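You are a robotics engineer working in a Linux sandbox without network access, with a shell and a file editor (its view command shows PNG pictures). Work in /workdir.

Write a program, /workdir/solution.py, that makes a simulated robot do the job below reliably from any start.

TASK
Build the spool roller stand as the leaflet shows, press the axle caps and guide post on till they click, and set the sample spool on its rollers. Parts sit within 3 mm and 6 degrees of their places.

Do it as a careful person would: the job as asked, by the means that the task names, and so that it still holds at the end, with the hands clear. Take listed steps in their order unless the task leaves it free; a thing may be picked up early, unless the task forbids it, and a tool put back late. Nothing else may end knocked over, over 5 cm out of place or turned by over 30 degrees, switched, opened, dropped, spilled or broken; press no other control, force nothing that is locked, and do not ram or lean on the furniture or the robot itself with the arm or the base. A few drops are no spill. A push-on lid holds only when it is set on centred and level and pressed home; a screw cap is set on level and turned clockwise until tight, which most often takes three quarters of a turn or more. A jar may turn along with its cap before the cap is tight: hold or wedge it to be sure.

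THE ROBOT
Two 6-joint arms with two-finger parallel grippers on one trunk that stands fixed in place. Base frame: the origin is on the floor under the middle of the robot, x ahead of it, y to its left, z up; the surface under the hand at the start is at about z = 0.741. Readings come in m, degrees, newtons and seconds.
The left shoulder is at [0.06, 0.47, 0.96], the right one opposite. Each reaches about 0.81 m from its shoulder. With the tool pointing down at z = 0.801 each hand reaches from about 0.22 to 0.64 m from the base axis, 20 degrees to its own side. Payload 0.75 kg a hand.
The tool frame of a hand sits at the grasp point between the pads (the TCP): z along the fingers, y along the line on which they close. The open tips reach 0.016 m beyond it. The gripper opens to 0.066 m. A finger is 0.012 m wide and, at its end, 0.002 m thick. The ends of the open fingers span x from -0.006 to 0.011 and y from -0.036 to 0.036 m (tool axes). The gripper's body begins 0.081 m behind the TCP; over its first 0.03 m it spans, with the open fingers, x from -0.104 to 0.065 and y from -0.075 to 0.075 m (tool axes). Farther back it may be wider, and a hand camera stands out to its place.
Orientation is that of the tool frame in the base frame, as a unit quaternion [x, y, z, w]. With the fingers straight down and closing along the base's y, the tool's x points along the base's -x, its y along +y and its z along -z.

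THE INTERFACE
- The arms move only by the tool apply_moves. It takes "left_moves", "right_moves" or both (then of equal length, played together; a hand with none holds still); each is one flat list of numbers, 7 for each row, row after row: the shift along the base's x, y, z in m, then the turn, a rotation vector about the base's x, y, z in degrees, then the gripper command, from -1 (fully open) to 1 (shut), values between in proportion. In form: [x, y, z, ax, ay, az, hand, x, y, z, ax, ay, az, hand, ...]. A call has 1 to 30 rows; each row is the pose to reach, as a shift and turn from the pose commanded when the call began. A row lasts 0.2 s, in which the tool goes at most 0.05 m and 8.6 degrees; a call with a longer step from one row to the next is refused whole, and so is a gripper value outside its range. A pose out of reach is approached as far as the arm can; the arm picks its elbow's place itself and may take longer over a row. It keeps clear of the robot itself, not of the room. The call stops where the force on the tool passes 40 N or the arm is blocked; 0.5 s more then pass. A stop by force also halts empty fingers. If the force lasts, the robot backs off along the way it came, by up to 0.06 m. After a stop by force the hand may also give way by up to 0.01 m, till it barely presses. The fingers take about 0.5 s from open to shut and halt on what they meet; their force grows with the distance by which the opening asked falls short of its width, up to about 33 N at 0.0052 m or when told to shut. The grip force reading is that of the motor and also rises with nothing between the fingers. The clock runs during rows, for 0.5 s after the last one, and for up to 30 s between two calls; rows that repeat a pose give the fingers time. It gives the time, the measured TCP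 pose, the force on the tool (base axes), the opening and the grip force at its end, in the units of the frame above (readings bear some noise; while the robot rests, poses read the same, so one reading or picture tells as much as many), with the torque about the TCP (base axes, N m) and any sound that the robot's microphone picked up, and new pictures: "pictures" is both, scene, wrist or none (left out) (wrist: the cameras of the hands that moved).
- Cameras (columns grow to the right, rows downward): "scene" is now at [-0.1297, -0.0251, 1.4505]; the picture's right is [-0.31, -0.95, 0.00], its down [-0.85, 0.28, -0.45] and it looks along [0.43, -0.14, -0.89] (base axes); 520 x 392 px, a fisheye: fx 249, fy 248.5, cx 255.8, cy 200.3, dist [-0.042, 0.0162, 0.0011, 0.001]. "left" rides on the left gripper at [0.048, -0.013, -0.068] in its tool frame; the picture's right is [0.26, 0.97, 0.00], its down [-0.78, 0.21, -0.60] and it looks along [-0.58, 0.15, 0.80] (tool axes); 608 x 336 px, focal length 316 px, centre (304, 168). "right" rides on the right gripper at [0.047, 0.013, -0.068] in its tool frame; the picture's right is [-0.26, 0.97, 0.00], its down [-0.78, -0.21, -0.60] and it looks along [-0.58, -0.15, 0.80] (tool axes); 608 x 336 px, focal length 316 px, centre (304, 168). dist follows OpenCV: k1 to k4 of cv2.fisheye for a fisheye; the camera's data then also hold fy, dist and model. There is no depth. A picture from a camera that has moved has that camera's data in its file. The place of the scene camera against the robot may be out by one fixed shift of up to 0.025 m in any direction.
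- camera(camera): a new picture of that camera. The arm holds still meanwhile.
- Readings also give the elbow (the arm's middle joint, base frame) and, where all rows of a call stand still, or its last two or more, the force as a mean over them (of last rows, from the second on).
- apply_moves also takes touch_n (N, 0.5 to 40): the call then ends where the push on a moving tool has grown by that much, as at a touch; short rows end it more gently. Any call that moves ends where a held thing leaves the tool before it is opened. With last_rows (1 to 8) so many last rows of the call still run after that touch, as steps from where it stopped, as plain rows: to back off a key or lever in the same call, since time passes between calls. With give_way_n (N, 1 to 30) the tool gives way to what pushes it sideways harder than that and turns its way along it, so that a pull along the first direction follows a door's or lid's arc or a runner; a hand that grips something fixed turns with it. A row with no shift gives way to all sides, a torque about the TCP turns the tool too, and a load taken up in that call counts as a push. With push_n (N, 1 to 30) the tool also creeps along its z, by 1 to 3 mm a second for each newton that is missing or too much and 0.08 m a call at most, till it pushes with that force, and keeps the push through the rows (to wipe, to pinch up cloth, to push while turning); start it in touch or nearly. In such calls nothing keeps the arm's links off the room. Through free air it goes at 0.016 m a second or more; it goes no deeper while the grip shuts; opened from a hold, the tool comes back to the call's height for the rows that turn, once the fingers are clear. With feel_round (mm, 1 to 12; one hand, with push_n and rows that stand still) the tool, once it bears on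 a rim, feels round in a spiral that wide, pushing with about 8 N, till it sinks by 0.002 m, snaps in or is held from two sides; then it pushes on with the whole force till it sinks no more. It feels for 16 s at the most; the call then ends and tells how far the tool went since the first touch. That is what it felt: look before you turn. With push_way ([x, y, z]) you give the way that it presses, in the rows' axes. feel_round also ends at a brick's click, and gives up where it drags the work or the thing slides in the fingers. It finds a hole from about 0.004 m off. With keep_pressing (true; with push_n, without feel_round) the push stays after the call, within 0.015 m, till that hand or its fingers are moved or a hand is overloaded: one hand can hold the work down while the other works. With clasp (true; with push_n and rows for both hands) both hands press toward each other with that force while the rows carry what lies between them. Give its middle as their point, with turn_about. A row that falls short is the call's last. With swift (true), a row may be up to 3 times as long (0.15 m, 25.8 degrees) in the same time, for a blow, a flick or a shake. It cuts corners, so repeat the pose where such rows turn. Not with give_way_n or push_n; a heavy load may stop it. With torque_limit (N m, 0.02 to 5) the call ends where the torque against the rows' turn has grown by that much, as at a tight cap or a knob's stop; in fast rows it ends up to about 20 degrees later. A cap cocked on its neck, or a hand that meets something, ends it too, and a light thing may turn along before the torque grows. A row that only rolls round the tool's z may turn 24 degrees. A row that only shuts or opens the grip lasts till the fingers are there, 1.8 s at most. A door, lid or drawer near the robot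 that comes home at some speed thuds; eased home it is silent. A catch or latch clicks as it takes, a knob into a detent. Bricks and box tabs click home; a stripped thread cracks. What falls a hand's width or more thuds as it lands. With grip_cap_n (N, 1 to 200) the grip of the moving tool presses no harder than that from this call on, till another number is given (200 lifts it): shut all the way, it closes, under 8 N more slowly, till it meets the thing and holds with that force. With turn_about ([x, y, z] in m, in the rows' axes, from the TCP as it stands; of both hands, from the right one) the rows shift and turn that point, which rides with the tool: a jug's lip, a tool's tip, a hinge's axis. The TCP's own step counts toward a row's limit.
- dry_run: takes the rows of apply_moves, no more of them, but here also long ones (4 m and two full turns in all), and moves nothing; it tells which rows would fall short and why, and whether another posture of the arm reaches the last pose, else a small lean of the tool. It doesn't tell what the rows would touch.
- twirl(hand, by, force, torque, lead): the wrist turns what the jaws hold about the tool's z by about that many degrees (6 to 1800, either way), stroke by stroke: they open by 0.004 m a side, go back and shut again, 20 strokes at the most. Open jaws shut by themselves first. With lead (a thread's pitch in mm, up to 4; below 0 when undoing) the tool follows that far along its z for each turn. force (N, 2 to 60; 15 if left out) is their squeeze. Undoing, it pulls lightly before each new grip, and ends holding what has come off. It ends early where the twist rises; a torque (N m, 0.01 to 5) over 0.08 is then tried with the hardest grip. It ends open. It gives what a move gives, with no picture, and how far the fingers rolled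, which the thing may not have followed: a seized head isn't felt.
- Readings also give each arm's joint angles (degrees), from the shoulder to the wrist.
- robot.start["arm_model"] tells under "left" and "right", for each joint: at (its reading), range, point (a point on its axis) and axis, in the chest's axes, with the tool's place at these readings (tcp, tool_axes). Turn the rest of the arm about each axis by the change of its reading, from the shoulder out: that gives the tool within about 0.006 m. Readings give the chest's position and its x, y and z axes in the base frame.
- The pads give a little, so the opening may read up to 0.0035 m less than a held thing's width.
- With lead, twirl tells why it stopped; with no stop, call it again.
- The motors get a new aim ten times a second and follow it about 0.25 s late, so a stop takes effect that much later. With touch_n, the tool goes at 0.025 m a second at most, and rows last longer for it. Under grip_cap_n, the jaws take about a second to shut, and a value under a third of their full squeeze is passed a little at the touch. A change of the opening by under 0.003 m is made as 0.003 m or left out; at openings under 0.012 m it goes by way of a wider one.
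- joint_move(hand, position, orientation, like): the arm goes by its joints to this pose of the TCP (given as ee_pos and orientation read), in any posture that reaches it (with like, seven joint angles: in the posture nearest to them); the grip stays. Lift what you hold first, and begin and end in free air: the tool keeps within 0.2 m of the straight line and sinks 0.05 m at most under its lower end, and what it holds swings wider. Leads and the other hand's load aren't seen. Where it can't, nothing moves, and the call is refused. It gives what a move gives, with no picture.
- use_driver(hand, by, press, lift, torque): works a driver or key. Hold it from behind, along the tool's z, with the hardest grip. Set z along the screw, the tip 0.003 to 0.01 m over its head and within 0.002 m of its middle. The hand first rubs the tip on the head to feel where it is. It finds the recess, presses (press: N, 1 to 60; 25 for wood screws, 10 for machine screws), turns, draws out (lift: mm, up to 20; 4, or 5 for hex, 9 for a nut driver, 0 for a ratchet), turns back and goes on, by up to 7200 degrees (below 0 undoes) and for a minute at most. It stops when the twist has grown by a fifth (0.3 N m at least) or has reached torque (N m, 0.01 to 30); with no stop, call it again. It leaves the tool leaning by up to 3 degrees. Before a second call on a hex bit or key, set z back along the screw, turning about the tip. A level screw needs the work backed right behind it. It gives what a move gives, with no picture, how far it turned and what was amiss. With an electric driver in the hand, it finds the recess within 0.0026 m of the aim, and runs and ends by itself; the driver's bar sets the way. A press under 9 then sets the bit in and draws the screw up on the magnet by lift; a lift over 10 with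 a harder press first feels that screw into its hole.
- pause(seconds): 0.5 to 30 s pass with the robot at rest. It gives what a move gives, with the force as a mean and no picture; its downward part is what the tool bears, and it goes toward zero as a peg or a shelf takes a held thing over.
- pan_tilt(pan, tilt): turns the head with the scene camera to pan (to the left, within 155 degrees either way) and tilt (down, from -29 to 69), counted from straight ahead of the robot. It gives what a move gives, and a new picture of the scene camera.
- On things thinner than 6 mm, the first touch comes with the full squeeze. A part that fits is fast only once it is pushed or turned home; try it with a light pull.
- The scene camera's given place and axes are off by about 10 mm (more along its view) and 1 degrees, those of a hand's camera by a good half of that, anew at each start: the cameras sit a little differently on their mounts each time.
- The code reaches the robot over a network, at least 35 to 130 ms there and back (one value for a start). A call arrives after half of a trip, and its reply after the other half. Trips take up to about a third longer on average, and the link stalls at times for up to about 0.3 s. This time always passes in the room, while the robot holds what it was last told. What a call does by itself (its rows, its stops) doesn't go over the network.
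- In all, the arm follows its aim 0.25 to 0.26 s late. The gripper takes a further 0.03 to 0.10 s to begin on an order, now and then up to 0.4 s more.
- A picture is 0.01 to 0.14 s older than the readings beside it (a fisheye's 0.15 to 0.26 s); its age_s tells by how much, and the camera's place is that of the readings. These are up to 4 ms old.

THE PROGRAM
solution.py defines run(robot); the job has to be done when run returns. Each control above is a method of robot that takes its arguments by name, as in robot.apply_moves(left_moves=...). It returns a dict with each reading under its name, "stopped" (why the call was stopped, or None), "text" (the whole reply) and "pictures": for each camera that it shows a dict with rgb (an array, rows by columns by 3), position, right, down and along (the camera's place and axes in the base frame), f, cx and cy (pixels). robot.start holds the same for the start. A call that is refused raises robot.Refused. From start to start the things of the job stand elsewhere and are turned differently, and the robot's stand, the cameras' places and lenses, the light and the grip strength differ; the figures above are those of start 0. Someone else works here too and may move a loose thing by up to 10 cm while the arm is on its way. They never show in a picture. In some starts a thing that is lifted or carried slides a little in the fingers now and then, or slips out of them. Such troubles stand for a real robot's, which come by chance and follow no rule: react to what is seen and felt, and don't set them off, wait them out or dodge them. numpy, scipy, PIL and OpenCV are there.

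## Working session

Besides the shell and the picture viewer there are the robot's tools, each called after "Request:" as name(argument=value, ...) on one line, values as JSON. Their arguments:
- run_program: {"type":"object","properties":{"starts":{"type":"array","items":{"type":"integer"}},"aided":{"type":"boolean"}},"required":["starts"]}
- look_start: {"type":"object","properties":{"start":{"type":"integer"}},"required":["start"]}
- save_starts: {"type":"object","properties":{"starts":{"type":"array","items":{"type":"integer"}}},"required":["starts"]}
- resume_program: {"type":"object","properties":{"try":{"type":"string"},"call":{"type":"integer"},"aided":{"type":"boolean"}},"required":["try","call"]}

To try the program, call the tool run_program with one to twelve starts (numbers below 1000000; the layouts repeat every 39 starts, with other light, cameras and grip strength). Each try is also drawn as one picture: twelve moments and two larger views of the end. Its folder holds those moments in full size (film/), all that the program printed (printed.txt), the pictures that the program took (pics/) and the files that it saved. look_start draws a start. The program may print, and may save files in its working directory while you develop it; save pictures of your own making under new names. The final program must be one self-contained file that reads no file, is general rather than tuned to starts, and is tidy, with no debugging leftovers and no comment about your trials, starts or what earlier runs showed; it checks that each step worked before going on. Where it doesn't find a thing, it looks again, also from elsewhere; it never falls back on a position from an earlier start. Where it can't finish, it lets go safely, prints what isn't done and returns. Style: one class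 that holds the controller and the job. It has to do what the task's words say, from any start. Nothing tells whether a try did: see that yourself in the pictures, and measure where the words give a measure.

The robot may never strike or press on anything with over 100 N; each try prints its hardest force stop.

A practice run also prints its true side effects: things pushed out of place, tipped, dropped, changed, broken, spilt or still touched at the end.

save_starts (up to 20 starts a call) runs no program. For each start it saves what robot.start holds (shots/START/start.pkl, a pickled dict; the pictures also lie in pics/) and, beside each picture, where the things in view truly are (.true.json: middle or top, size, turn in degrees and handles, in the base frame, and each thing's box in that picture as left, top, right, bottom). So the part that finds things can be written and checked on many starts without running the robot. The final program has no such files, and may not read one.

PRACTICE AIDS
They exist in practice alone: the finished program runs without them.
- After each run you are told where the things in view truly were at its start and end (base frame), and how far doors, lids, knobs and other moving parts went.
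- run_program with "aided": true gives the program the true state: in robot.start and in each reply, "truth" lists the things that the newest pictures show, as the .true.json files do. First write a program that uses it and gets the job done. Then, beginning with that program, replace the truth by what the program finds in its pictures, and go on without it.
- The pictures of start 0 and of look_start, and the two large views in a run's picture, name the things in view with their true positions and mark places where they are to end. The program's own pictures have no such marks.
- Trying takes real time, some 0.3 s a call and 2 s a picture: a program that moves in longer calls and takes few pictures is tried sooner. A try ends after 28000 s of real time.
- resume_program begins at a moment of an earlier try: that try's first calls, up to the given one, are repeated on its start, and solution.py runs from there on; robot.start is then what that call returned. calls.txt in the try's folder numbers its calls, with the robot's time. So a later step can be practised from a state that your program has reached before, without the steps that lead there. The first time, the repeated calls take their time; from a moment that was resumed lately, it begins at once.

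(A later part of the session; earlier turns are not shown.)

```bash
cd /workdir && cat src/20_arm.py src/60_plan.py; cat tools/fd.sh tools/ov.sh tools/resume.py tools/hook.py
```

```text
# ---------------------------------------------------------------- the arms

SHOULDER = {'left': np.array([0.06, 0.47, 0.96]), 'right': np.array([0.06, -0.47, 0.96])}
LINKS = np.array([[0, 0, 0], [0, 0, 0], [0.05955, 0, 0.3], [0, 0, 0.3], [0, 0, 0], [0, 0, 0]])
AXES = np.array([Z, Y, Y, Z, Y, Z])
TOOL_LENGTH = 0.19974
JOINT_SIGNS = {'left': np.array([-1, 1, 1, -1, 1, -1]), 'right': np.ones(6)}
JOINT_LOW = np.radians([-120, -80, 30, -130, 14, -168])
JOINT_HIGH = np.radians([120, 66, 165, 130, 122, 168])
STIFFNESS = np.array([1.25, 4.7, 3.8, 1.2, 1.85, 0.25]) / DEG


def chain(side, q):
    """The frames of the six joints and of the tool."""
    frames, T = [], pose(SHOULDER[side])
    for link, axis, angle in zip(LINKS, AXES, q):
        T = T @ pose(link, axis * angle)
        frames.append(T)
    return np.array(frames + [T @ pose(Z * TOOL_LENGTH)])


def forward(side, q):
    return chain(side, q)[6]


def jacobian(side, q, point):
    """The shift and turn that each joint gives to a point that rides with the tool."""
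    frames = chain(side, q)[:6]
    axes = np.einsum('jab,jb->ja', frames[:, :3, :3], AXES)
    return np.hstack([np.cross(axes, point - frames[:, :3, 3]), axes]).T


def sag(side, q):
    """How far the arm's own weight bends each joint."""
    frames = chain(side, q)
    limbs = [unit(frames[2, :3, 3] - frames[1, :3, 3]), frames[2, :3, 2], frames[6, :3, 2]]
    moments = [[0, 5.6, 0, 0, 0, 0], [0, 2.1, 2.1, 0, 0, 0], [0, 0.5, 0.5, 0.5, 0.5, 0]]
    return (np.cross(limbs, -Z) @ jacobian(side, q, 0)[3:] * moments).sum(0) / STIFFNESS


def wrench(force, offset=(0, 0, 0)):
    """A force that acts at an offset from the fingertips, with its moment about them."""
    return np.r_[force, np.cross(offset, force)]


def lead(side, q, push):
    """How far the motors must lead the joints to bear the arm and to exert a wrench."""
    return jacobian(side, q, apply(forward(side, q), FINGERTIPS)).T @ push / STIFFNESS - sag(side, q)


def strength(side, point, way):
    """The most newtons with which the soft waist joint lets an arm push at a point."""
    return 7 * DEG * STIFFNESS[0] / max(abs(np.cross(point - SHOULDER[side], way)[2]), 0.28)


def friction(side, q):
    """How far each joint trails its motor when it slides."""
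    return np.radians([0.28, 0.27, 0.2, 0.08, 0.08, 0.24]) + abs(sag(side, q)) * [0, 0.38, 0.38, 0, 0, 0]


def softness(side, q, way):
    """How far the fingertips yield along a direction for each newton."""
    return ((way @ jacobian(side, q, apply(forward(side, q), FINGERTIPS))[:3]) ** 2 / STIFFNESS).sum()


def inverse(side, T):
    """Joint angles, elbow up and wrist unflipped, for a tool pose or an array of them."""
    wrist = T[..., :3, 3] - TOOL_LENGTH * T[..., :3, 2] - SHOULDER[side]
    upper, lower, span = norm(LINKS[2]), norm(LINKS[3]), norm(wrist, axis=-1)
    crook = np.arctan2(LINKS[2, 0], LINKS[2, 2])
    waist = np.arctan2(wrist[..., 1], wrist[..., 0])
    shoulder = np.arccos(wrist[..., 2] / span) - crook - np.arccos(
        np.clip((span ** 2 + upper ** 2 - lower ** 2) / (2 * span * upper), -1, 1))
    elbow = crook + np.arccos(np.clip((span ** 2 - upper ** 2 - lower ** 2) / (2 * upper * lower), -1, 1))
    pitch = shoulder + elbow
    forearm = np.stack([np.cos(waist) * np.sin(pitch), np.sin(waist) * np.sin(pitch), np.cos(pitch)], -1)
    hinge = np.stack([-np.sin(waist), np.cos(waist), 0 * waist], -1)
    R = np.stack([np.cross(hinge, forearm), hinge, forearm], -2) @ T[..., :3, :3]
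    return np.stack([waist, shoulder, elbow, np.arctan2(R[..., 1, 2], R[..., 0, 2]),
                     np.arccos(np.clip(R[..., 2, 2], -1, 1)), np.arctan2(R[..., 2, 1], -R[..., 2, 0])], -1)


def strain(side, T):
    """How awkward tool poses are: stretched, leaning or near a joint's end. Infinite out of reach."""
    q = inverse(side, T)
    leeway = np.minimum(q - JOINT_LOW, JOINT_HIGH - q).min(-1)
    cramps = [(70 * DEG - q[..., 2]) / (28 * DEG), 1.5 - q[..., 4] / (20 * DEG), 1.5 - leeway / (8 * DEG)]
    cost = (np.maximum(cramps, 0) ** 2).sum(0) + 0.05 * (q[..., 3] ** 2 + q[..., 5] ** 2) + 2 * (1 + T[..., 2, 2])
    return np.where(leeway > 0, cost, np.inf)


def row_count(side, a, b):
    """How many rows of a moderate length lead from one set of joint angles to another."""
    tools = [forward(side, q) for q in np.linspace(a, b, 7)]
    steps = np.array([gap(T, U) for T, U in zip(tools, tools[1:])]).reshape(6, 2, 3)
    return 6 * (norm(steps, axis=2) / [40 * MM, 7.5 * DEG]).max()


def read_joints(side, reply):
    """The joint readings, sharpened by the finer reading of the tool's pose."""
    q = np.radians(np.delete(reply[side + '_joint angles'], 2)) * JOINT_SIGNS[side]
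    tool = pose(reply[side + '_ee_pos'], Rotation.from_quat(reply[side + '_orientation']).as_rotvec())
    weight = np.repeat([1 / (0.07 * MM), 1 / (0.05 * DEG)], 3)
    rows = np.vstack([jacobian(side, q, tool[:3, 3]) * weight[:, None], np.eye(6) / (0.035 * DEG)])
    misfit = np.r_[gap(forward(side, q), tool) * weight, np.zeros(6)]
    return q + np.linalg.lstsq(rows, misfit, rcond=None)[0]


# ---------------------------------------------------------------- planning

BACK_OFF = pose(-Z * 45 * MM)
LIFT = Z * 32 * MM
RUN_UP = 8 * MM
HOLD_DOWN, TABLE_GRIP = 24, 11


def hand_bodies(tool, opening):
    return [(shape, tool) for shape in hand_shapes(opening)]


def is_clear(side, tool, opening, obstacles, table, margin=0.5 * MM, loads=()):
    """Whether hand, forearm and loads keep a margin from the table and from (shape, pose) obstacles."""
    bodies = hand_bodies(tool, opening) + [(shape, tool @ T) for shape, T in loads]
    if min(apply(T, shape.corners)[:, 2].min() for shape, T in bodies) < table + margin:
        return False
    forearm = np.linspace(*chain(side, inverse(side, tool))[2:4, :3, 3], 12)
    return not any(any(collide(shape, T, other, U, margin) for shape, T in bodies)
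                   or touches(other, apply(inv(U), forearm), 45 * MM) for other, U in obstacles)


def make_station(kind, poses, way_out, table, obstacles, seat=()):
    """A place where a thing is gripped or let go in any of these poses, with the strain of each hand and grip.

    The bodies of the seat may touch the thing, but not the hand.
    """
    tools = poses @ np.array([grip.tool for grip in kind.grips])[:, None]
    upright = tools[..., 2, 2] < -0.5
    way = np.array([tools[upright], tools[upright] @ BACK_OFF, pose(way_out) @ tools[upright]])
    costs = np.full((2,) + upright.shape, np.inf)
    costs[:, upright] = [strain(side, way).max(0) for side in HANDS]
    return Record(kind=kind, poses=poses, way_out=way_out, table=table, obstacles=obstacles, seat=list(seat),
                  costs=costs, checked=np.zeros(costs.shape, bool))


def serves(side, grip, T, station):
    """Whether the hand gets to and from a thing at pose T, both empty and with the thing."""
    tool, shape, bodies = T @ grip.tool, station.kind.shape, station.seat + station.obstacles
    carried = [pose(station.way_out * share) @ tool for share in (1, 0.5)]
    loads = [(shape, inv(grip.tool))] if station.way_out.any() else []
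    return (is_clear(side, carried[0], grip.opening, station.obstacles, station.table, 4 * MM, loads)
            and all(is_clear(side, U, grip.opening, bodies + [(shape, T)], station.table) for U in (tool, tool @ BACK_OFF))
            and all(is_clear(side, U, grip.opening, bodies, station.table) for U in carried))


def grip_costs(*stations):
    """For each hand and grip, the least cost of serving all stations that is not ruled out yet."""
    return sum(station.costs.min(2) for station in stations) + [grip.cost for grip in stations[0].kind.grips]


def choose_grip(*stations, limit=np.inf):
    """The best hand and grip that serve all stations, with the thing's pose at each; or None."""
    while True:
        costs = grip_costs(*stations)
        hand, number = np.unravel_index(costs.argmin(), costs.shape)
        plan = Record(cost=costs.min(), side=HANDS[hand], grip=stations[0].kind.grips[number], poses=[])
        if not plan.cost < limit:
            return None
        for station in stations:
            choice = hand, number, station.costs[hand, number].argmin()
            plan.poses.append(station.poses[choice[2]])
            if not (station.checked[choice] or serves(plan.side, plan.grip, plan.poses[-1], station)):
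                station.costs[choice] = np.inf
                break
            station.checked[choice] = True
        else:
            return plan


def choose_touch(side, grips, base, obstacles, table, other_hand=()):
    """The easiest of these grips on the stand that a hand has room for, or None."""
    plans = [Record(side=side, grip=grip, way=base @ grip.tool @ np.array([np.eye(4), BACK_OFF])) for grip in grips]
    for plan in plans:
        plan.cost = strain(side, plan.way).max() - 2 * (1 + plan.way[0, 2, 2]) + plan.grip.cost
    return next((plan for plan in sorted(plans, key=lambda plan: plan.cost) if plan.cost < np.inf
                 and all(is_clear(side, T, plan.grip.opening, other_hand, 0, 6 * MM)
                         and is_clear(side, T, plan.grip.opening, obstacles, table) for T in plan.way)), None)


def thrust(step, base, pusher):
    """The most newtons with which one hand can push a step's part while the other holds the base down."""
    line = apply(base, step.seat[:3, 3]), base[:3, :3] @ step.way
    return min(strength(pusher, *line), strength(HANDS[pusher == 'left'], *line) + TABLE_GRIP)


def overhang(outline, point):
    """How far a point lies outside the convex hull of an outline, seen from above."""
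    return max(0, -cv2.pointPolygonTest(cv2.convexHull(np.float32(outline[:, :2])), point[:2].tolist(), True))


def slideway(start, goal, obstacles):
    """Poses along which the base slides past all obstacles, turning all along, early or late; or None."""
    step = gap(start, goal)
    count = 2 + int(max(norm(step[:3]) / (20 * MM), norm(step[3:]) / (12 * DEG)))
    even, early, late = np.linspace(0, 1, count), *np.clip(np.linspace((0, -1), (2, 1), 2 * count), 0, 1).T
    for shares in (even, even), (early, late), (late, early):
        way = [moved(start, step * np.repeat(share, 3)) for share in zip(*shares)][1:]
        if not any(collide(BASE.shape, T, shape, U, 2 * MM) for T in way for shape, U in obstacles):
            return way
    return None


def free_spots(kind, outline, obstacles, table, pitch, yaws):
    """The poses in which a thing stands apart from all obstacles, with its middle inside an outline."""
    def cells(points):
        return np.clip(points[..., :2] / (2 * MM) + 600, 0, 1199).astype(np.int32)

    inside, taken = np.zeros((2, 1200, 1200), np.uint8)
    cv2.fillConvexPoly(inside, cv2.convexHull(cells(outline)), 1)
    for shape, T in obstacles:
        cv2.fillConvexPoly(taken, cv2.convexHull(cells(apply(T, shape.corners))), 1)
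    firm, free = ~grown(1 - inside, 4).T, ~grown(taken, 5).T
    middles = np.array([(x, y, table) for x, y in product(np.arange(-1, 1, pitch), repeat=2)])
    poses = np.array([pose(middle) @ yaws @ kind.rests[0]
                      for middle in middles[firm[tuple(cells(middles).T)]]]).reshape(-1, 4, 4)
    rim = np.array(list(product(*np.linspace(kind.shape.low, kind.shape.high, 7).T)))
    return np.array([T for T in poses if free[tuple(cells(apply(T, rim)).T)].all()])


#!/bin/sh
# compact feed / vice log
python3 /workdir/tools/ev.py $1 ${2:-0} ${3:-9999} '^(PRINT|TEXT|REF)' | cut -c1-60 | sed 's/^[0-9]* dbg feed //; s/^[0-9]* dbg vice /v/; s/^[0-9]* REFUSED.*/R/; s/ \[/(/; s/\] */)/; s/ *$//; s/TEXT stopped//; s/ hand//; s/the //g' | tr '\n' ';'; echo
#!/bin/sh
# overview of a run
python3 /workdir/tools/ev.py $1 ${2:-0} ${3:-9999} '^(> press|> tamp|> line_up|> refind|> move_to|PRINT (seat|trouble|dbg vice)|TEXT)' | cut -c1-64 | sed 's/^[0-9]* dbg vice /v/; s/^\(v.*\) \[.*/\1/; s/> line_up \(.\).*/L\1/; s/> press_home.*/P/; s/> tamp.*/T/; s/^[0-9]* seat /s/; s/ *$//' | tr '\n' ';'; echo
# resume.py RUN step [extra.py]: builds a solution.py that carries on from that step
import sys,glob,pickle,os
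d=sorted(glob.glob(f'/workdir/runs/{sys.argv[1]}*'),key=len)[0]; L=pickle.load(open(d+'/log.pkl','rb')); k=sys.argv[2]; n,data=L['states'][int(k) if k.isdigit() else k]
last=int(open(d+'/calls.txt').read().split('\n')[-2].split()[0]); n=last-sum(not isinstance(c[2],str) for c in L['calls'][n:])
open('/tmp/res.py','w').write(f'\n\nRESUME = {data!r}\n'+''.join(open(f).read() for f in sys.argv[3:])); os.system('/workdir/build.sh /tmp/res.py'); print(os.path.basename(d),'call',n)


# ======== DEV HOOK
import pickle, time, traceback, sys
np.set_printoptions(precision=2, suppress=True, linewidth=200)
U6 = np.repeat([MM, DEG], 3)
TN = {'roller stand base': BASE, 'bearing rack': BEARING_RACK, 'axle rack': AXLE_RACK, 'filament guide post': POST, 'black axle cap': CAP,
      'blue bearing': BEARING, 'flanged roller': ROLLER, 'steel axle': AXLE, 'small sample spool': SPOOL}
EV = []; CALLS = []; FITS = []; DRV = []; LAST = Record(truth=None, t=0)
def ev(*a): EV.append(f'{len(CALLS):4d} {LAST.t:6.1f} ' + ' '.join(str(x) for x in a))
class Tap:
    def __init__(s, r): s.r = r; s.start = LAST.start; s.Refused = r.Refused
    def __getattr__(s, n):
        def f(**k):
            try: r = getattr(s.r, n)(**k)
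            except s.Refused as e: CALLS.append((n, None, str(e))); ev('REFUSED', e); raise
            CALLS.append((n, None, r)); LAST.t = r.get('time', LAST.t)
            if n == 'camera': tr = r.get('truth'); LAST.truth = tr['things'] if isinstance(tr, dict) else tr
            for l in r['text'].split('\n'):
                if not l.startswith('stops so far') and any(w in l.lower() for w in ('sound', 'click', 'thud', 'reach', 'stop', 'heard', 'clear')): ev('TEXT', l[:200])
            return r
        return f
def terr(kind, T):
    c = [t for t in LAST.truth or [] if TN.get(t['name']) is kind]
    if not c: return ''
    t = min(c, key=lambda t: norm(np.array(t['centre']) - T[:3, 3])); p = np.array(t['centre'])
    if kind in (BASE, BEARING_RACK, AXLE_RACK): p[2] = t['foot_top_z'][0]
    return f"err{((T[:3,3]-p)*1000).round(1)} yaw {np.arctan2(T[1,0],T[0,0])/DEG:.0f}/{t['yaw']} tilt {t['tilt']}"
STATES = {}
KINDS = {k.name: k for k in TN.values()}
def snap(b):
    import io
    class P(pickle.Pickler):
        def persistent_id(s, o): return 'L' if o is LEAFLET else o.name if isinstance(o, Record) and hasattr(o, 'grips') else None
    f = io.BytesIO(); P(f).dump({k: v for k, v in vars(b).items() if k not in ('robot', 'reply', 'heard')}); return f.getvalue()
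def unsnap(b, data):
    import io
    class P(pickle.Unpickler):
        def persistent_load(s, n): return LEAFLET if n == 'L' else KINDS[n]
    fresh = b.arms; vars(b).update(P(io.BytesIO(data)).load())
    for t in b.things: vars(t).setdefault('pressed', 0); vars(t).setdefault('snapped', False)
    for h in HANDS: b.arms[h].push = np.zeros(6); vars(b.arms[h]).update({k: v for k, v in vars(fresh[h]).items() if k not in vars(b.arms[h])})
def instrument():
    m0, d0, l0 = Builder.match, Builder.drive, Builder.look
    def look(s, arm):
        v = l0(s, arm); v.call = len(CALLS) - 1; v.side = arm.side; v.tool = arm.pose; v.width = arm.width; return v
    def match(s, thing, views, guess, *a, **k):
        f = m0(s, thing, views, guess, *a, **k); who = sys._getframe(1).f_code.co_name
        if len(a) > 2: return f
        FITS.append(dict(n=thing.number, views=[(v.call, v.side, v.camera, v.tool, v.width) for v in views], guess=guess, pose=f.pose, a=a, k=k, table=s.table, hands={h: (x.pose, x.width) for h, x in s.arms.items()},
                         things=[(t.kind.name, t.pose, t.on.number if t.on else None, t.lost) for t in s.things]))
        ev('fit' if who != 'sightings' else 'sfit', len(FITS) - 1, who, thing.kind.name, f'{f.support:.2f}/{f.shown:.0f}', 'd', (gap(guess, f.pose) / U6).round(1), terr(thing.kind, f.pose)); return f
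    def drive(s, a, q, free=True):
        q0 = a.q; d0(s, a, q, free); h = a.side
        DRV.append((len(CALLS), h, free, q0, q, a.q, np.c_[a.bias, a.drag], a.push.copy(), a.aim + a.offset, sys._getframe(2).f_code.co_name, s.reply[h + '_contact_force'], a.width))
    r0 = Builder.recheck
    def recheck(s, thing, views, *a):
        g, n, k = thing.pose, len(EV), len(FITS); f = r0(s, thing, views, *a); del EV[n:], FITS[k + 1:]
        if f: FITS[k]['pose'] = f.pose
        ev('fit', k, sys._getframe(1).f_code.co_name[:4], thing.kind.name, *([f'{f.support:.2f}/{f.shown:.0f}', 'd', (gap(g, f.pose) / U6).round(1), terr(thing.kind, f.pose)] if f else ['NONE'])); return f
    Builder.recheck = recheck
    Builder.match, Builder.drive, Builder.look = match, drive, look
    def wrap(n):
        f0 = getattr(Builder, n)
        def f(s, *a, **k):
            if n == 'press_home': STATES.setdefault(f'p{a[0]}', (len(CALLS), snap(s)))
            if n == 'mount': STATES.setdefault(a[0], (len(CALLS), snap(s)))
            ev('>', n, *[x.kind.name if hasattr(x, 'kind') else x.side if hasattr(x, 'side') else x for x in a if isinstance(x, (Record, int, float)) and not hasattr(x, 'tool')]); r = f0(s, *a, **k)
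            if n == 'close_on': ev('width', round(a[0].width*1000,1), 'grasp err', (twist(inv(a[1].pose @ a[2].tool) @ a[0].pose) / U6).round(1))
            if n == 'calibrate_arms': ev('cal', s.table, *[x.offset / DEG for x in s.arms.values()], terr(BASE, s.base.pose))
            return r
        setattr(Builder, n, f)
    for n in WRAP:
        if hasattr(Builder, n): wrap(n)
WRAP = 'find refind calibrate_arms seize close_on release mount free_hands move_to_spot press_home tamp line_up verify slide_base stage_base'.split()
def dump():
    open('ev.txt', 'w').write('\n'.join(EV) + '\n')
    pickle.dump(dict(calls=CALLS, fits=FITS, drv=DRV, states=STATES, start=LAST.start), open('log.pkl', 'wb'))
_print = print
def print(*a):
    ev('PRINT', *a)
    if not str(a[0]).startswith(('short', 'seat', 'dbg')): _print(*a) if len(sys.argv) > 99 or str(a[0]).startswith(("EXC", "trouble", "Not")) or a[1:2] == ("calls",) else 0
_run = run
def run(robot):
    instrument(); LAST.start = robot.start; t0 = time.time()
    import threading, ctypes; me = threading.get_ident()
    def dog():
        n, t = 0, time.time()
        while time.time() - t < 900 and time.time() - t0 < 9000:
            time.sleep(5)
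            if len(CALLS) != n: n, t = len(CALLS), time.time()
        ctypes.pythonapi.PyThreadState_SetAsyncExc(ctypes.c_ulong(me), ctypes.py_object(TimeoutError))
    threading.Thread(target=dog, daemon=True).start()
    if 'RESUME' in globals():
        Builder.prepare = lambda b: unsnap(b, RESUME)
        LAST.start = dict(robot.pause(seconds=0.5), pictures={h: robot.camera(camera=h)['pictures'][h] for h in HANDS})
    try: _run(Tap(robot))
    except Exception as e: print('EXC', repr(e), [f'{x.name}:{x.lineno}' for x in traceback.extract_tb(e.__traceback__) if x.name != 'f'][2:])
    finally: print(len(CALLS), 'calls', sum(c[0] == 'camera' for c in CALLS), 'pics', LAST.t, 's; real', round(time.time() - t0)); dump()
```

```bash
cd /workdir && ls; ls tries | tail -8; tools/fd.sh 094_start6 | tail -60 | cut -c1-400
```

```text
build.sh
pics
runs
shots
solution.py
src
start0
tools
v
96 dbg hole .025 .76 125;100 dbg hole 1.046 .58 -55;106 dbg hole .02 .76 88;110 dbg hole 1.111 .76 -92;309 seat 0(-.1 -.6 -1.3)2.4;371 seat 1(.1 -.4 -1.7)2.9;422 seat 2(-.9 -.3 -1.3)3.5;478 seat 3(1.1 -.7 -1.6)3.1;528 seat 4(1 .4 .8).1;585 seat 5(1 .1 0)0;0:95.9;1:91.8(-1.1 1);0:90.8;1:90.8;3:91.1;5:90.8;5:90.6;0:90.3;2:90.3;4:90.3;6:90.5;8:89.7;9:89.6;11:89.6;13:89.2;15:87.7;15:85.1;15:83.9;15:80ls: cannot access 'tries': No such file or directory
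```

```bash
cd /workdir && for s in 6 1 8; do echo == $s; tools/ov.sh 094_start$s; grep 'dbg hole' runs/094_start$s/ev.txt; done; grep 'dbg hole' runs/094_start18/ev.txt; cat tools/ev.py
```

```text
== 6
110 > move_to_spot guide post;264 Ll;s0 [-.1 -.6 -1.3] 2.4;325 Ll;s1 [.1 -.4 -1.7] 2.9;386 Ll;s2 [-.9 -.3 -1.3] 3.5;440 Ll;s3 [1.1 -.7 -1.6] 3.1;491 Ll;s4 [1 .4 .8] .1;544 Ll;s5 [1 .1 0] 0;603 Lr;s6 [16.6 -.1 .1] .9;781 P;v1 17.7;v4 15.6;v12 15.2;v21 14.5;v31 13.9;v31 13.5;vr 31 11.4;v31 11;vr 33 8.9;vr 27 6.5;v27 6.5;vr 30 4.7;v30 4.4;vr 33 2.3;v32 1.6;vr 33 -.5;v32 -1.6;vr 30 -2.3;vr 30 -2.3;vr 30 -2.3;s6 [.1 -.1 .6] .9;938 Lr;1012 Lr;1076 Lr;1229 TEXT stopped in row 2 (right hand): the arm was blocked; th;s7 [18.6 .1 .2] .6;1254 P;v3 18;v10 17.7;v19 17;v26 15.2;v31 14.2;v29 13.9;vr 33 11.7;v33 11;vr 34 8.9;vr 28 6.9;v28 6.5;vr 33 5.5;v33 5.1;vr 33 3;vr 29 .9;v28 .9;vr 32 -1.2;v32 -1.6;vr 29 -2.3;vr 29 -2.6;vr 29 -2.6;vr 29 -2.6;s7 [-.2 -.6 -.2] .9;1407 Ll;s8 [-1.5 .2 -.2] 1;1445 P;v0 5.7;v0 2.9;v5 .5;1470 TEXT heard: snap;v10 -.9;v1 -6.9;s8 [-.3 .5 .3] .9;1510 Ll;s9 [-1.8 .3 -.3] 1.4;1555 P;v0 5.7;v0 2.9;v6 .8;v13 -.2;v10 -3.7;v0 -10.7;s9 [6.1 .8 .4] 3.5;1611 P;1616 trouble: 9 the base does not show where it should be;s9 [6.6 .6 -.3] 7.5;1627 P;1632 trouble: 9 the base does not show where it should be;s9 [6.9 .9 -.2] 10;1643 P;1648 trouble: 9 the base does not show where it should be;s9 [7.1 1 -.5] 12.4;1658 trouble: 9 the axle cap cannot be gripped;s9 [7.2 .9 -.6] 14.5;1667 trouble: 9 the axle cap cannot be gripped;
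  96  203.1 PRINT dbg hole 0.025 0.76 125
 100  212.6 PRINT dbg hole 1.046 0.58 -55
 106  224.1 PRINT dbg hole 0.02 0.76 88
 110  234.2 PRINT dbg hole 1.111 0.76 -92
== 1
197 Ll;s0 [-1.7 -.7 -1.6] 5.9;255 Ll;s1 [.7 -.5 -1.3] .4;313 Ll;s2 [-.8 .3 -.5] 3.4;371 Ll;s3 [0 0 -.2] .4;424 Ll;s4 [-.9 .3 -.1] .1;486 Ll;s5 [.5 .1 .3] .4;544 Lr;s6 [18.6 -.1 .4] 1.4;744 P;v2 18.2;v10 17.3;v18 17;v27 15.3;v31 14.4;v31 14.4;791 TEXT left hand out of reach, approached as far as the arm ca;vr 32 11;v32 11;vr 32 8.1;v32 8.1;807 TEXT left hand out of reach, approached as far as the arm ca;vr 33 5.5;v33 5.2;815 TEXT left hand out of reach, approached as far as the arm ca;vr 33 2.8;vr 30 .8;v30 .8;vr 32 -1.8;v31 -2.1;vr 30 -2.1;vr 30 -2.1;s6 [-.2 -.3 .3] .2;918 trouble: 7 the axle slipped out of the fingers;919 TEXT stopped (right hand): the held thing left the tool; the;921 trouble: 7 stopped (right hand): the held thing left the too;930 > refind axle;961 Lr;s7 [18.2 .2 .5] 1;1173 P;1197 trouble: 7 there is no free way for the hand;s7 [18.4 -.2 .4] 2;1219 P;1242 trouble: 7 there is no free way for the hand;s7 [18.4 -.3 .5] 1.5;1263 P;1286 trouble: 7 there is no free way for the hand;s7 [18.6 -.4 .9] 1.2;1308 P;1330 trouble: 7 there is no free way for the hand;
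 102  230.7 PRINT dbg hole 0.028 0.76 88
 106  241.3 PRINT dbg hole 0.976 0.76 -92
 115  259.0 PRINT dbg hole 0.028 0.76 61
 119  267.8 PRINT dbg hole 0.623 0.58 -119
== 8
210 Ll;s0 [.2 0 -.4] 1.7;262 Ll;s1 [1.6 -.2 -.2] 6.1;314 Ll;s2 [0 0 -.5] 1;378 Ll;s3 [.1 .2 0] 1.8;432 Ll;s4 [.7 .2 .2] .3;491 Ll;s5 [1 .7 .4] .2;551 TEXT stopped (right hand): the held thing left the tool; the;553 trouble: 6 stopped (right hand): the held thing left the too;561 > refind axle;590 Lr;s6 [18.4 0 .4] 1;800 P;821 trouble: 6 there is no free way for the hand;s6 [18.7 .1 .1] .7;843 P;860 trouble: 6 there is no free way for the hand;s6 [18.8 .1 .2] .6;882 P;v2 18.3;v9 17.6;v17 16.9;v28 16.6;v28 16.6;927 TEXT left hand out of reach, approached as far as the arm ca;vr 27 14.2;v27 14.2;934 TEXT left hand out of reach, approached as far as the arm ca;vr 24 13.2;938 TEXT left hand out of reach, approached as far as the arm ca;vr 27 11.5;v27 11.1;944 TEXT left hand out of reach, approached as far as the arm ca;vr 25 10.5;vr 24 9.8;952 TEXT left hand out of reach, approached as far as the arm ca;vr 28 8.4;v27 8.1;958 TEXT left hand out of reach, approached as far as the arm ca;vr 24 7.4;962 TEXT left hand out of reach, approached as far as the arm ca;vr 30 6;966 TEXT left hand out of reach, approached as far as the arm ca;vr 28 4.3;v27 4.3;973 TEXT left hand out of reach, approached as far as the arm ca;vr 26 3.7;977 TEXT left hand out of reach, approached as far as the arm ca;vr 23 2.6;vr 29 2.3;v28 1.6;987 TEXT left hand out of reach, approached as far as the arm ca;vr 26 .9;991 TEXT left hand out of reach, approached as far as the arm ca;vr 25 .3;v0 -14.4;s6 [3.6 1.1 .4] 1.2;1027 P;1047 trouble: 6 there is no free way for the hand;s6 [3.9 .7 1] 1;1069 P;1087 trouble: 6 there is no free way for the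 hand;
 104  207.3 PRINT dbg hole 0.022 0.75 80
 107  214.5 PRINT dbg hole 0.697 0.56 -101
 115  230.9 PRINT dbg hole 0.724 0.73 -107
 121  246.1 PRINT dbg hole 0.03 0.75 74
import sys,glob,re
d=sorted(glob.glob(f'/workdir/runs/{sys.argv[1]}*'),key=len)[0]; lo,hi=(int(sys.argv[2]),int(sys.argv[3])) if len(sys.argv)>3 else (0,10**6); pat=sys.argv[4] if len(sys.argv)>4 else '^(?!sfit)'
for l in open(d+'/ev.txt'):
    p=l.split(None,2)
    if len(p)<3 or not p[0].isdigit() or not lo<=int(p[0])<=hi or not re.search(pat,p[2]): continue
    s=re.sub(r'\s+',' ',p[2]).replace('PRINT ','').replace('recheck ','').replace('[ ','[').replace(' ]',']'); s=re.sub(r'-?0\.(?=[ \]])','0',s); s=re.sub(r'(\d)\.0?(?=[ \]])',r'\1',s); s=re.sub(r'(?<!\d)0\.','.',s); s=re.sub(r'^fit ','f',s); s=s.replace(' tilt 0 ',' ')
    if 'y' not in sys.argv[5:]: s=re.sub(r' yaw \S+','',s)
    print(p[0],s[:230])
```

```bash
cd /workdir && python3 tools/ev.py 094_start6 1500 1640 | cut -c1-150; cat tools/pics.py tools/tr.py tools/x17.py; ls runs/094_start6 runs/094_start6/film
```

```text
1507 width 18.9 grasp err [.3 .4 .5 -.1 .1 -.1] 
1510 > line_up left axle cap 
1525 f243 gaug base .84/200 d [.2 0 -.1 .1 0 .3] err[9.4 1.7 -.8] 
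1525 f244 gaug base .67/408 d [-.8 -.7 -.5 0 .2 -.3] err[8.6 1 -1.2] 
1525 f245 gaug base .67/201 d [-.2 -.4 .1 -.2 0 0] err[8.4 .6 -1.1] 
1525 f246 tie base .84/200 d [1.3 .9 0 .1 -.1 .2] err[9.6 1.5 -1.1] 
1525 f247 insp axle cap .82/81 d [.3 .3 -.2 -.1 -.3 .6] err[8.4 1.4 -.8] tilt 90 
1539 > release left 
1545 > mount 9 
1552 f248 lies base .78/722 d [.6 .4 -.1 .2 0 .1] err[8.9 1.1 -1.2] 
1555 f249 tie base .81/635 d [-.2 -.9 -.4 .1 0 .1] err[8.7 .2 -1.6] 
1555 f250 lies axle cap .87/172 d [.2 -.4 -.4 1.2 .2 -.2] err[8.8 1.4 -1.7] tilt 90 
1555 seat 9 [-1.8 .3 -.3] 1.4 
1555 > press_home 9 .0018332191023600866 
1559 f251 reac base .67/446 d [-.4 -.8 .1 -.1 .1 .1] err[8.5 .3 -1.1] 
1579 dbg vice 0 5.7 
1582 dbg vice 0 2.9 
1584 dbg vice 6 .8 
1586 dbg vice 13 -.2 
1589 dbg vice 10 -3.7 
1591 dbg vice 0 -10.7 
1593 > release left 
1603 > mount 9 
1608 f252 lies base .78/722 d [-1 3.2 .1 .1 -.3 -2.8] err[8.5 .5 -1.1] 
1611 f253 tie base .78/640 d [.2 -.3 -.6 -.1 .3 -.1] err[8.7 .2 -1.6] 
1611 f254 lies axle cap .55/167 d [1.7 -5.9 .5 -4.3 -.3 -1.7] err[22.3 -22.7 14.3] tilt 90 
1611 seat 9 [6.1 .8 .4] 3.5 
1611 > press_home 7 0 
1616 f255 reac base NONE 
1616 trouble: 9 the base does not show where it should be 
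1616 > free_hands 
1621 f256 conf base .82/683 d [-.3 .2 0 -.1 .4 -.1] err[8.2 .6 -1.1] 
1621 > mount 9 
1624 f257 lies base .79/714 d [.4 .1 0 .2 -.4 .1] err[8.6 .7 -1.1] 
1627 f258 tie base .80/618 d [.1 -.3 -.4 0 .2 0] err[8.6 .4 -1.5] 
1627 f259 lies axle cap .54/159 d [-.2 -.5 -.6 -2.9 .8 -3.1] err[22.2 -22.9 13.7] tilt 90 
1627 seat 9 [6.6 .6 -.3] 7.5 
1627 > press_home 7 0 
1632 f260 reac base NONE 
1632 trouble: 9 the base does not show where it should be 
1632 > free_hands 
1637 f261 conf base .82/668 d [-.6 .2 -.2 -.1 .4 -.2] err[8 .9 -1.3] 
1637 > mount 9 
1640 f262 lies base .79/716 d [.6 -.2 .1 .1 -.3 .2] err[8.5 .7 -1.1] 
# usage: pics.py RUN cols scale idx... (picture order index; a-b ranges)
exec(open('/workdir/tools/dev.py').read())
d=sorted(glob.glob(f'/workdir/runs/{sys.argv[1]}*'),key=len)[0]; L=pickle.load(open(d+'/log.pkl','rb'))
P=[(i,c[2]) for i,c in enumerate(L['calls']) if c[0]=='camera']; ims=[]
for a in sys.argv[4:]:
    lo,hi=(a.split('-')*2)[:2]
    for i,r in P:
        if int(lo)<=i<=int(hi):
            (n,p),=r['pictures'].items(); im=p['rgb'][...,::-1]; im=cv2.resize(im if n=='scene' else im[::-1,::-1],None,fx=float(sys.argv[3]),fy=float(sys.argv[3]),interpolation=cv2.INTER_AREA)
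            cv2.putText(im,f'{i}{n[0]}',(3,14),0,.5,(0,0,255),1); ims.append(im)
mont(ims,int(sys.argv[2]))
# tr.py RUN lo hi side: fingertip position (base frame of the stand), force, width per call
import sys; A=sys.argv[1:]; exec(open('/workdir/solution.py').read()); exec(open('/workdir/tools/st.py').read())
d=sorted(glob.glob(f'/workdir/runs/{A[0]}*'),key=len)[0]; L=pickle.load(open(d+'/log.pkl','rb')); lo,hi,h=int(A[1]),int(A[2]),A[3]
b=state(A[0],next(iter(L['states']))); f=[f for f in L['fits'] if f['views'][0][0]<=lo][-1]; B=[t[1] for t in f['things'] if t[0]=='base'][0]; R0=None
for i in range(lo,hi,int(A[4]) if A[4:] else 1):
    n,_,r=L['calls'][i]
    if isinstance(r,str) or n=='camera': continue
    T=inv(B)@forward(h,read_joints(h,r)+b.arms[h].offset); R0=T if R0 is None else R0
    print(i,n[0],*(apply(T,FINGERTIPS)/MM).round(1),'r',*(gap(R0,T)[3:]/DEG).round().astype(int),'F',*(B[:3,:3].T@r[h+'_contact_force']).round().astype(int),'w',round(r[h+'_grip_width']*1000,1),end='; ')

_persist = Builder.persist
_feed = Builder.feed
def tru(b, arm):
    b.look(b.other(arm)); T = LAST.truth; b.look(arm); T = T + LAST.truth; B = [t for t in T if t['name'] == 'roller stand base'][0]; o = ''
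    F = inv(pose([*B['centre'][:2], B['foot_top_z'][0]], Z * B['yaw'] * DEG))
    for n, x in ('steel axle', 50), ('blue bearing', 36), ('flanged roller', 0):
        P = [np.r_[apply(F, t['centre']) / MM - [0, 60, 24], t['tilt'] - 90] for t in T if t['name'] == n]
        if P: o += str(min(P, key=lambda p: norm(p[:3] - X * x)).round())
    return f"{o} F{norm(b.reply[arm.side + '_contact_force']):.0f} B{B['centre'][1]*1000:.0f},{B['yaw']},{B['tilt']},{np.diff(B['foot_top_z'])[0]*1000:.0f}"
def feed(self, arm, goals, way, limit, helper=None):
    if limit < 6: return _feed(self, arm, goals, way, limit, helper)
    G = goals[0]; B = self.base.pose; centre = apply(B, np.array([36, 60, 24]) * MM); trim = np.zeros(3); head = apply(B, np.array([68, 60, 23.8]) * MM)
    def given(): return apply(helper.pose - forward(helper.side, helper.stay), FINGERTIPS) * [1, 1, 0]
    def left(): return (apply(arm.pose - G, FINGERTIPS) - given()) @ way
    def go(force, share=1, stride=.5 * MM, wig=0):
        nonlocal trim
        out = left(); h = share * RISE * MM * ((out + 18 * MM) / (90 * MM)) ** 3
        g = pose(way * (out - stride) + given() + Z * h) @ pose(head, -B[:3, 1] * (h / (out + 32 * MM) + share * EXTRA * DEG + wig * DEG)) @ pose(-head) @ G
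        if force != getattr(self, 'f', 0): self.brace(helper, min(.8 * force, strength(helper.side, centre, way)) * way - Z * HOLD_DOWN)
        self.f = force; arm.push = wrench(-way * force); self.drive(arm, inverse(arm.side, pose(trim) @ g), free=False)
        m = apply(arm.pose - g, FINGERTIPS); trim = np.clip(trim - .3 * (m - way * (m @ way)), -3 * MM, 3 * MM)
    print('dbg A0', tru(self, arm))
    for sh in .33, .66, 1: go(4, sh)
    print('dbg A4', tru(self, arm)); force, stride, log = 4, .5 * MM, []
    for k in range(60):
        before = left(); go(force, 1, stride); gain = before - left(); log.append(f'{force:.0f}:{left()/MM:.0f}')
        if k % 4 == 3 and (left() > 55 * MM or k % 12 == 3): print('dbg A', *log, tru(self, arm)); log = []
        if left() < 2 * MM or k > 22 and left() > 60 * MM: break
        force = np.clip(force + np.clip(2 - gain / MM, -3, 2), 0, 25); stride = np.clip(gain, 0.5 * MM, 2 * MM)
    print('dbg A', *log, tru(self, arm))
    raise KeyError
Builder.feed = feed
Builder.persist = lambda s, a, n: _persist(s, a, 2)
RISE, EXTRA = 5, 0
runs/094_start6:
calls.txt
ev.txt
film
film.png
log.pkl
pics
printed.txt
solution.py

runs/094_start6/film:
00_0s.png
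01_56s.png
02_109s.png
03_203s.png
04_342s.png
05_536s.png
06_783s.png
07_971s.png
08_1197s.png
09_1557s.png
10_1922s.png
11_2341s.png
```

```bash
cd /workdir && python3 tools/pics.py 094_start6 2 0.8 1552 1555 1559 1608 1611 1616 && python3 tools/tr.py 094_start6 1574 1602 left
```

```text
Traceback (most recent call last):
  File "/workdir/tools/pics.py", line 11, in <module>
    mont(ims,int(sys.argv[2]))
    ~~~~^^^^^^^^^^^^^^^^^^^^^^
  File "<string>", line 21, in mont
ValueError: max() iterable argument is empty
```

```bash
cd /workdir && python3 tools/pics.py 094_start6 2 0.8 1550-1559 1604-1616 && python3 tools/tr.py 094_start6 1574 1602 left
```

```text
1574 j -43.9 -21.9 30.3 r 0 0 0 F -5 -3 4 w 42.0; 1575 j -42.2 -20.3 31.3 r 0 0 0 F 3 3 -4 w 42.0; 1576 a -42.1 -20.3 31.3 r 0 0 0 F 2 1 -3 w 38.8; 1577 j -41.8 -20.2 31.3 r 1 0 0 F -4 -2 2 w 38.8; 1578 j -44.4 -20.9 31.2 r 0 1 0 F -6 -4 1 w 38.8; 1579 a -43.1 -21.1 31.3 r 0 1 0 F -6 -3 2 w 36.0; 1580 j -43.8 -21.6 31.2 r 0 2 0 F 4 2 -2 w 36.0; 1581 j -43.0 -20.9 30.9 r 0 0 0 F 6 4 -4 w 36.0; 1582 a -43.9 -21.2 31.1 r 0 0 0 F 3 1 -3 w 33.9; 1583 j -43.8 -21.0 31.0 r 0 0 0 F 4 2 -1 w 33.9; 1584 a -44.0 -21.0 31.2 r 0 -1 0 F 2 1 -2 w 32.9; 1585 j -42.5 -20.4 31.1 r 0 -1 0 F -8 -3 5 w 32.9; 1586 a -39.7 -19.7 33.0 r 0 -2 0 F -4 -3 4 w 29.4; 1587 j -40.1 -19.8 33.1 r 0 -2 0 F 4 2 -2 w 29.0; 1588 j -40.7 -19.9 32.8 r 1 -3 0 F 5 4 -1 w 29.4; 1589 a -40.7 -18.6 33.3 r 1 -3 0 F 4 3 -3 w 22.4; 1590 a -37.0 -19.3 32.2 r 0 -8 0 F 6 4 -2 w 22.4; 1591 j -37.1 -19.0 31.6 r 0 -8 0 F -3 -1 11 w 22.7; 1592 a -36.7 -18.3 31.8 r 0 -8 0 F -2 0 10 w 20.6; 1593 j -36.6 -18.1 31.8 r 0 -8 0 F 3 2 5 w 20.3; 1594 j -36.7 -18.2 31.8 r 0 -8 0 F 0 1 4 w 20.3; 1595 j -36.1 -17.6 32.1 r 1 -8 0 F 3 2 3 w 19.9; 1596 j -36.4 -17.7 32.0 r 1 -8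 0 F 3 2 2 w 20.3; 1597 j -36.6 -18.5 32.1 r 0 -8 0 F 0 0 0 w 20.3; 1598 a -37.1 -18.6 32.0 r 0 -8 0 F 0 -1 0 w 29.0; 1599 j -37.2 -18.5 32.2 r 0 -8 0 F 5 4 -3 w 29.0; 1600 j -43.4 -19.3 45.2 r 0 -8 0 F 6 4 -4 w 29.4; 1601 j -48.5 -18.3 59.6 r 0 -8 0 F 5 5 -4 w 29.4; 
```

View /workdir/v/a.png

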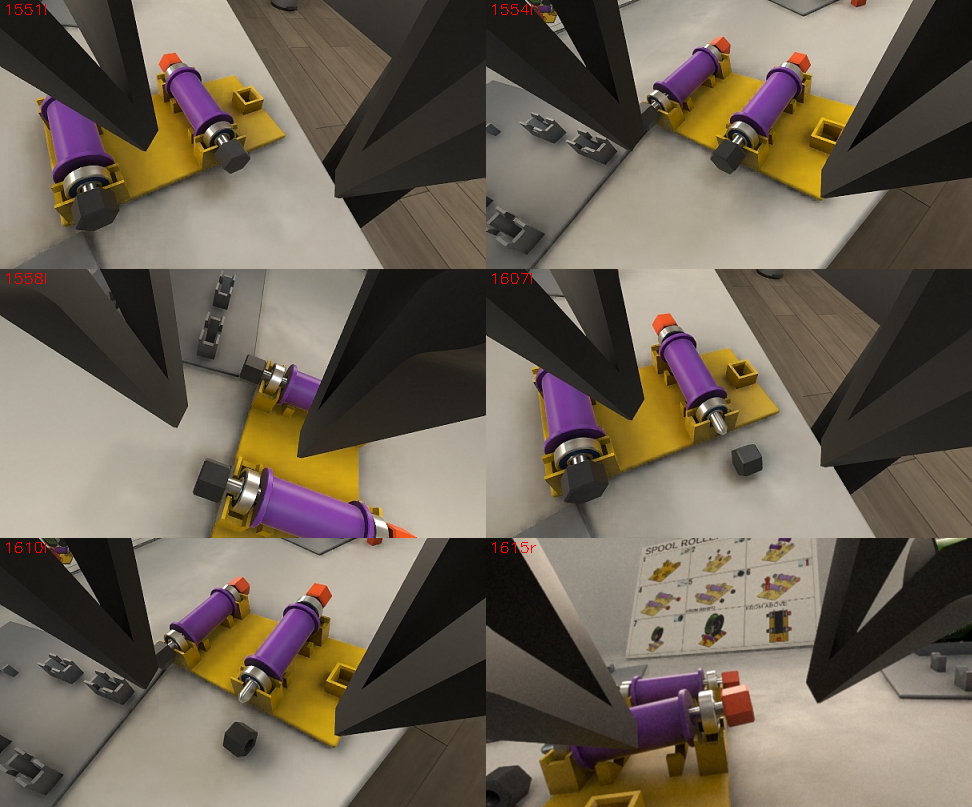

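```bash
cd /workdir && cat tools/st.py tools/ofit.py tools/ed.py; python3 tools/ev.py 094_start1 1170 1200 | cut -c1-150;  python3 tools/ev.py 094_start1 895 935 | cut -c1-150; python3 tools/ev.py 094_start8 535 565 | cut -c1-150; python3 tools/tr.py 094_start1 1186 1198 left
```

```text
# exec after solution.py: state(RUN, step) gives a Builder without a robot
import glob, pickle
def state(run, step):
    d = sorted(glob.glob(f'/workdir/runs/{run}*'),key=len)[0]; L = pickle.load(open(d + '/log.pkl', 'rb'))
    b = Builder(Record(start=L['start'])); unsnap(b, L['states'][step][1]); return b

print = _print
exec(open('/workdir/solution.py').read()); exec(open('/workdir/tools/st.py').read())
def load(run):
    d=sorted(glob.glob(f'/workdir/runs/{run}*'),key=len)[0]; L=pickle.load(open(d+'/log.pkl','rb')); L['run']=run; return L
def at_call(L,i,side):
    b=state(L['run'],next(iter(L['states']))); f=[f for f in L['fits'] if f['views'][0][0]<=i][-1]
    for t,(n,T,on,lost) in zip(b.things,f['things']): t.pose,t.on,t.lost=T,None if on is None else b.things[on],lost
    b.shift(b.things[f['n']],f['pose']); r=L['calls'][i][2]
    for a in b.arms.values(): a.load=None
    b.read([c[2] for c in L['calls'][:i] if c[0]!='camera' and not isinstance(c[2],str)][-1]); b.robot=Record(camera=lambda **k:r)
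    return b,b.look(b.arms[side]),f
import glob,re
def _find(a):
    F=[f for f in sorted(glob.glob('/workdir/src/*.py')) if a in open(f).read()]
    assert len(F)==1 and open(F[0]).read().count(a)==1,(F,a[:70]); return F[0],open(F[0]).read()
def sub(a,b):
    f,s=_find(a); open(f,'w').write(s.replace(a,b))
def fn(name,b):
    """replace a whole function or method (b may be empty or hold several)"""
    f,s=_find(f'def {name}('); m=re.search(rf'^( *)def {name}\(.*\n(?:(?:\1 .*)?\n)*',s,re.M); old=m.group(0); tail=old[len(old.rstrip('\n')):]
    open(f,'w').write(s.replace(old,b.strip('\n')+tail if b else ''))
def fsub(f,a,b):
    s=open(f).read(); assert a in s,a[:70]; open(f,'w').write(s.replace(a,b))
1170 f230 lies base .89/597 d [-.1 1.5 0 -.2 .1 .3] err[-4 -1.1 -1.8] 
1173 f231 tie base .84/572 d [-.9 1.6 .5 .1 .3 0] err[-4.9 .5 -1.3] 
1173 f232 lies axle .58/137 d [-.3 -.3 .8 0 -1.7 .7] err[-4.3 -.6 -1.4] tilt 91 
1173 seat 7 [18.2 .2 .5] 1 
1173 > press_home 7 .018155201224250555 
1179 f233 reac base .75/350 d [-.6 1 -.3 0 0 -.3] err[-4.6 -.1 -2.1] 
1197 trouble: 7 there is no free way for the hand 
1197 > free_hands 
1197 > release left 
900 f214 conf base .86/529 d [0 0 -.1 0 0 0] err[-4.6 -1.2 -1.8] 
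900 > seize axle axle 
904 f215 seiz axle rack .90/316 d [.4 -.8 -.3 0 0 -.1] err[-4.7 .1 -2.4] 
904 f216 seiz axle .92/155 d [0 -.3 0 -.1 0 .1] err[-4.7 -.1 -2.5] tilt 90 
904 > close_on right axle 
913 width 12.8 grasp err [0 .2 -.1 -.3 -.2 .3] 
918 trouble: 7 the axle slipped out of the fingers 
918 > free_hands 
918 > release right 
919 TEXT stopped (right hand): the held thing left the tool; the commanded pose is now the measured one 
921 trouble: 7 stopped (right hand): the held thing left the tool; the commanded pose is now the measured one 
921 > free_hands 
921 > release right 
930 f217 conf base .85/499 d [0 .6 -.2 0 0 .2] err[-4.7 -.6 -2] 
930 > mount 7 
930 > refind axle 
549 width 13.3 grasp err [.6 .8 -.1 -.4 -.1 -.1] 
551 TEXT stopped (right hand): the held thing left the tool; the commanded pose is now the measured one 
553 trouble: 6 stopped (right hand): the held thing left the tool; the commanded pose is now the measured one 
553 > free_hands 
553 > release right 
561 f186 conf base .87/476 d [-.7 .6 -.4 -.1 0 .1] err[-1 2.8 -.7] 
561 > mount 6 
561 > refind axle 
565 f187 lies axle rack .74/462 d [-.5 -2.2 .1 -.2 .1 -.5] err[0 1.5 -.8] 
1186 j -33.1 -20.1 34.2 r 0 0 0 F 0 0 1 w 22.3; 1187 j -33.0 -21.6 33.8 r 0 0 0 F 1 -1 2 w 22.3; 1188 j -33.4 -22.1 33.6 r -1 0 0 F 0 -1 2 w 22.3; 1189 j -33.5 -22.1 33.6 r -1 0 0 F -1 -1 2 w 22.3; 1190 j -33.5 -22.1 33.6 r -1 0 0 F -1 -1 2 w 22.3; 1191 j -33.4 -22.1 33.0 r -1 0 0 F -1 -1 2 w 22.3; 1192 j -34.7 -23.3 30.8 r -1 0 0 F 2 -1 8 w 22.9; 1193 j -34.8 -23.3 30.8 r -1 0 0 F 3 -1 10 w 22.9; 1194 j -34.8 -23.3 30.8 r -1 0 0 F 2 -1 8 w 22.9; 1195 j -34.8 -23.4 30.8 r -1 0 0 F 2 0 7 w 22.9; 1196 j -34.8 -23.4 30.8 r -1 0 0 F 3 0 9 w 22.9; 1197 j -34.8 -23.4 30.8 r -1 0 0 F 1 -1 8 w 22.9; 
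```

```bash
cd /workdir && ./build.sh && cat > /tmp/a.py <<'E'
exec(open('/workdir/tools/ofit.py').read())
for run,i,n in ('094_start1',1196,7),('094_start8',819,6):
    L=load(run); b=state(run,n); f=[f for f in L['fits'] if f['views'][0][0]<=i][-1]
    for t,(_,T,on,lost) in zip(b.things,f['things']): t.pose,t.on,t.lost=T,None if on is None else b.things[on],lost
    plan=b.pressing(n,b.base.pose,STEPS[n].ratchets); b.shift(b.base,f['pose'])
    b.read([c[2] for c in L['calls'][:i-4] if c[0]!='camera' and not isinstance(c[2],str)][-1])
    arm=b.arms[plan.side]; goal=b.base.pose@plan.grip.tool@BACK_OFF; h=b.other(arm)
    print(plan.side,plan.cost,(gap(b.base.pose@plan.ratchet.grip.tool,h.pose)/U6).round(1),h.width,plan.ratchet.grip.opening,(twist(b.base.pose)/U6).round())
    for nm,o in ('bodies',b.bodies()),('fence',b.fence),('hand',b.hand(h)),('planhand',hand_bodies(b.base.pose@plan.ratchet.grip.tool,22)):
        print(nm,[[int(is_clear(arm.side,T,66,o,0,m*MM)) for m in (-3,0,3,6,10,15)] for T in (goal,goal@inv(BACK_OFF))])
    print(b.route(arm,goal) is not None)
E
python3 /tmp/a.py; grep -n "def collide" -B22 -A16 src/30_solids.py
```

```text
right 1.6594022641042574 [ 0.1 -0.7  0.1 -0.3 -0.3 -0.1] 0.0223 22 [ 379.  -17.  747.   -0.   -0. -104.]
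bodies [[1, 1, 1, 1, 1, 1], [1, 1, 0, 0, 0, 0]]
fence [[1, 1, 1, 1, 1, 1], [1, 1, 1, 1, 1, 1]]
hand [[1, 1, 1, 1, 0, 0], [1, 1, 1, 1, 0, 0]]
planhand [[1, 1, 1, 1, 0, 0], [1, 1, 1, 1, 0, 0]]
False
right 0.7522919568618902 [ 0.4  0.3 -0.5 -0.3  0.1  0.2] 0.0224 22 [ 317.  -39.  739.   -0.   -1. -104.]
bodies [[1, 1, 1, 1, 1, 0], [1, 1, 0, 0, 0, 0]]
fence [[1, 1, 1, 1, 1, 1], [1, 1, 1, 1, 1, 1]]
hand [[1, 1, 1, 0, 0, 0], [1, 1, 1, 1, 0, 0]]
planhand [[1, 1, 1, 1, 0, 0], [1, 1, 1, 1, 0, 0]]
False
50-    points, runs, one, other, solid = np.split(np.array(edges), [3, 6, 9, 12], axis=1)
51-    bare = np.ones(len(points), bool)
52-    for face, beyond in (one, other), (other, one):
53-        outward = unit(beyond - face * (face * beyond).sum(1, keepdims=True))
54-        bare &= distance(shape, points + 0.1 * MM * outward - 0.002 * MM * face) > 0
55-    shape.points, shape.runs, shape.faces = points[bare], runs[bare], np.array([one[bare], other[bare]])
56-    shape.paint = shape.colours[solid[bare, 0].astype(int)]
57-    return shape
58-
59-
60-def distance(shape, points):
61-    """About how far points lie outside a shape; negative inside."""
62-    heights = points.astype(np.float32) @ shape.planes[:, :3].T + shape.planes[:, 3]
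63-    return np.maximum.reduceat(heights, shape.starts, axis=-1).min(-1)
64-
65-
66-def touches(shape, points, margin):
67-    """Whether any of the points comes within a margin of a shape."""
68-    near = points[((points > shape.low - margin) & (points < shape.high + margin)).all(1)]
69-    return len(near) > 0 and distance(shape, near).min() < margin
70-
71-
72:def collide(shape, T, other, U, margin):
73-    """Whether two shapes at their poses come within a margin of each other."""
74-    sides = (shape, other, inv(T) @ U), (other, shape, inv(U) @ T)
75-    for a, b, relative in sides:
76-        corners = apply(relative, b.corners)
77-        if (corners.min(0) > a.high + margin).any() or (corners.max(0) < a.low - margin).any():
78-            return False
79-    return any(touches(a, apply(relative, b.points), margin) for a, b, relative in sides)
80-
81-
82-def cast(shape, eye, points):
83-    """The share of the way from the eye to each point at which the ray enters the shape, or infinity."""
84-    slopes = (points - eye).astype(np.float32) @ shape.planes[:, :3].T
85-    slopes[slopes == 0] = 1e-12
86-    shares = -(shape.planes[:, :3] @ eye + shape.planes[:, 3] + 0.02 * MM).astype(np.float32) / slopes
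87-    enter = np.maximum.reduceat(np.where(slopes < 0, shares, 0), shape.starts, axis=1)
88-    leave = np.minimum.reduceat(np.where(slopes > 0, shares, np.inf), shape.starts, axis=1)
```

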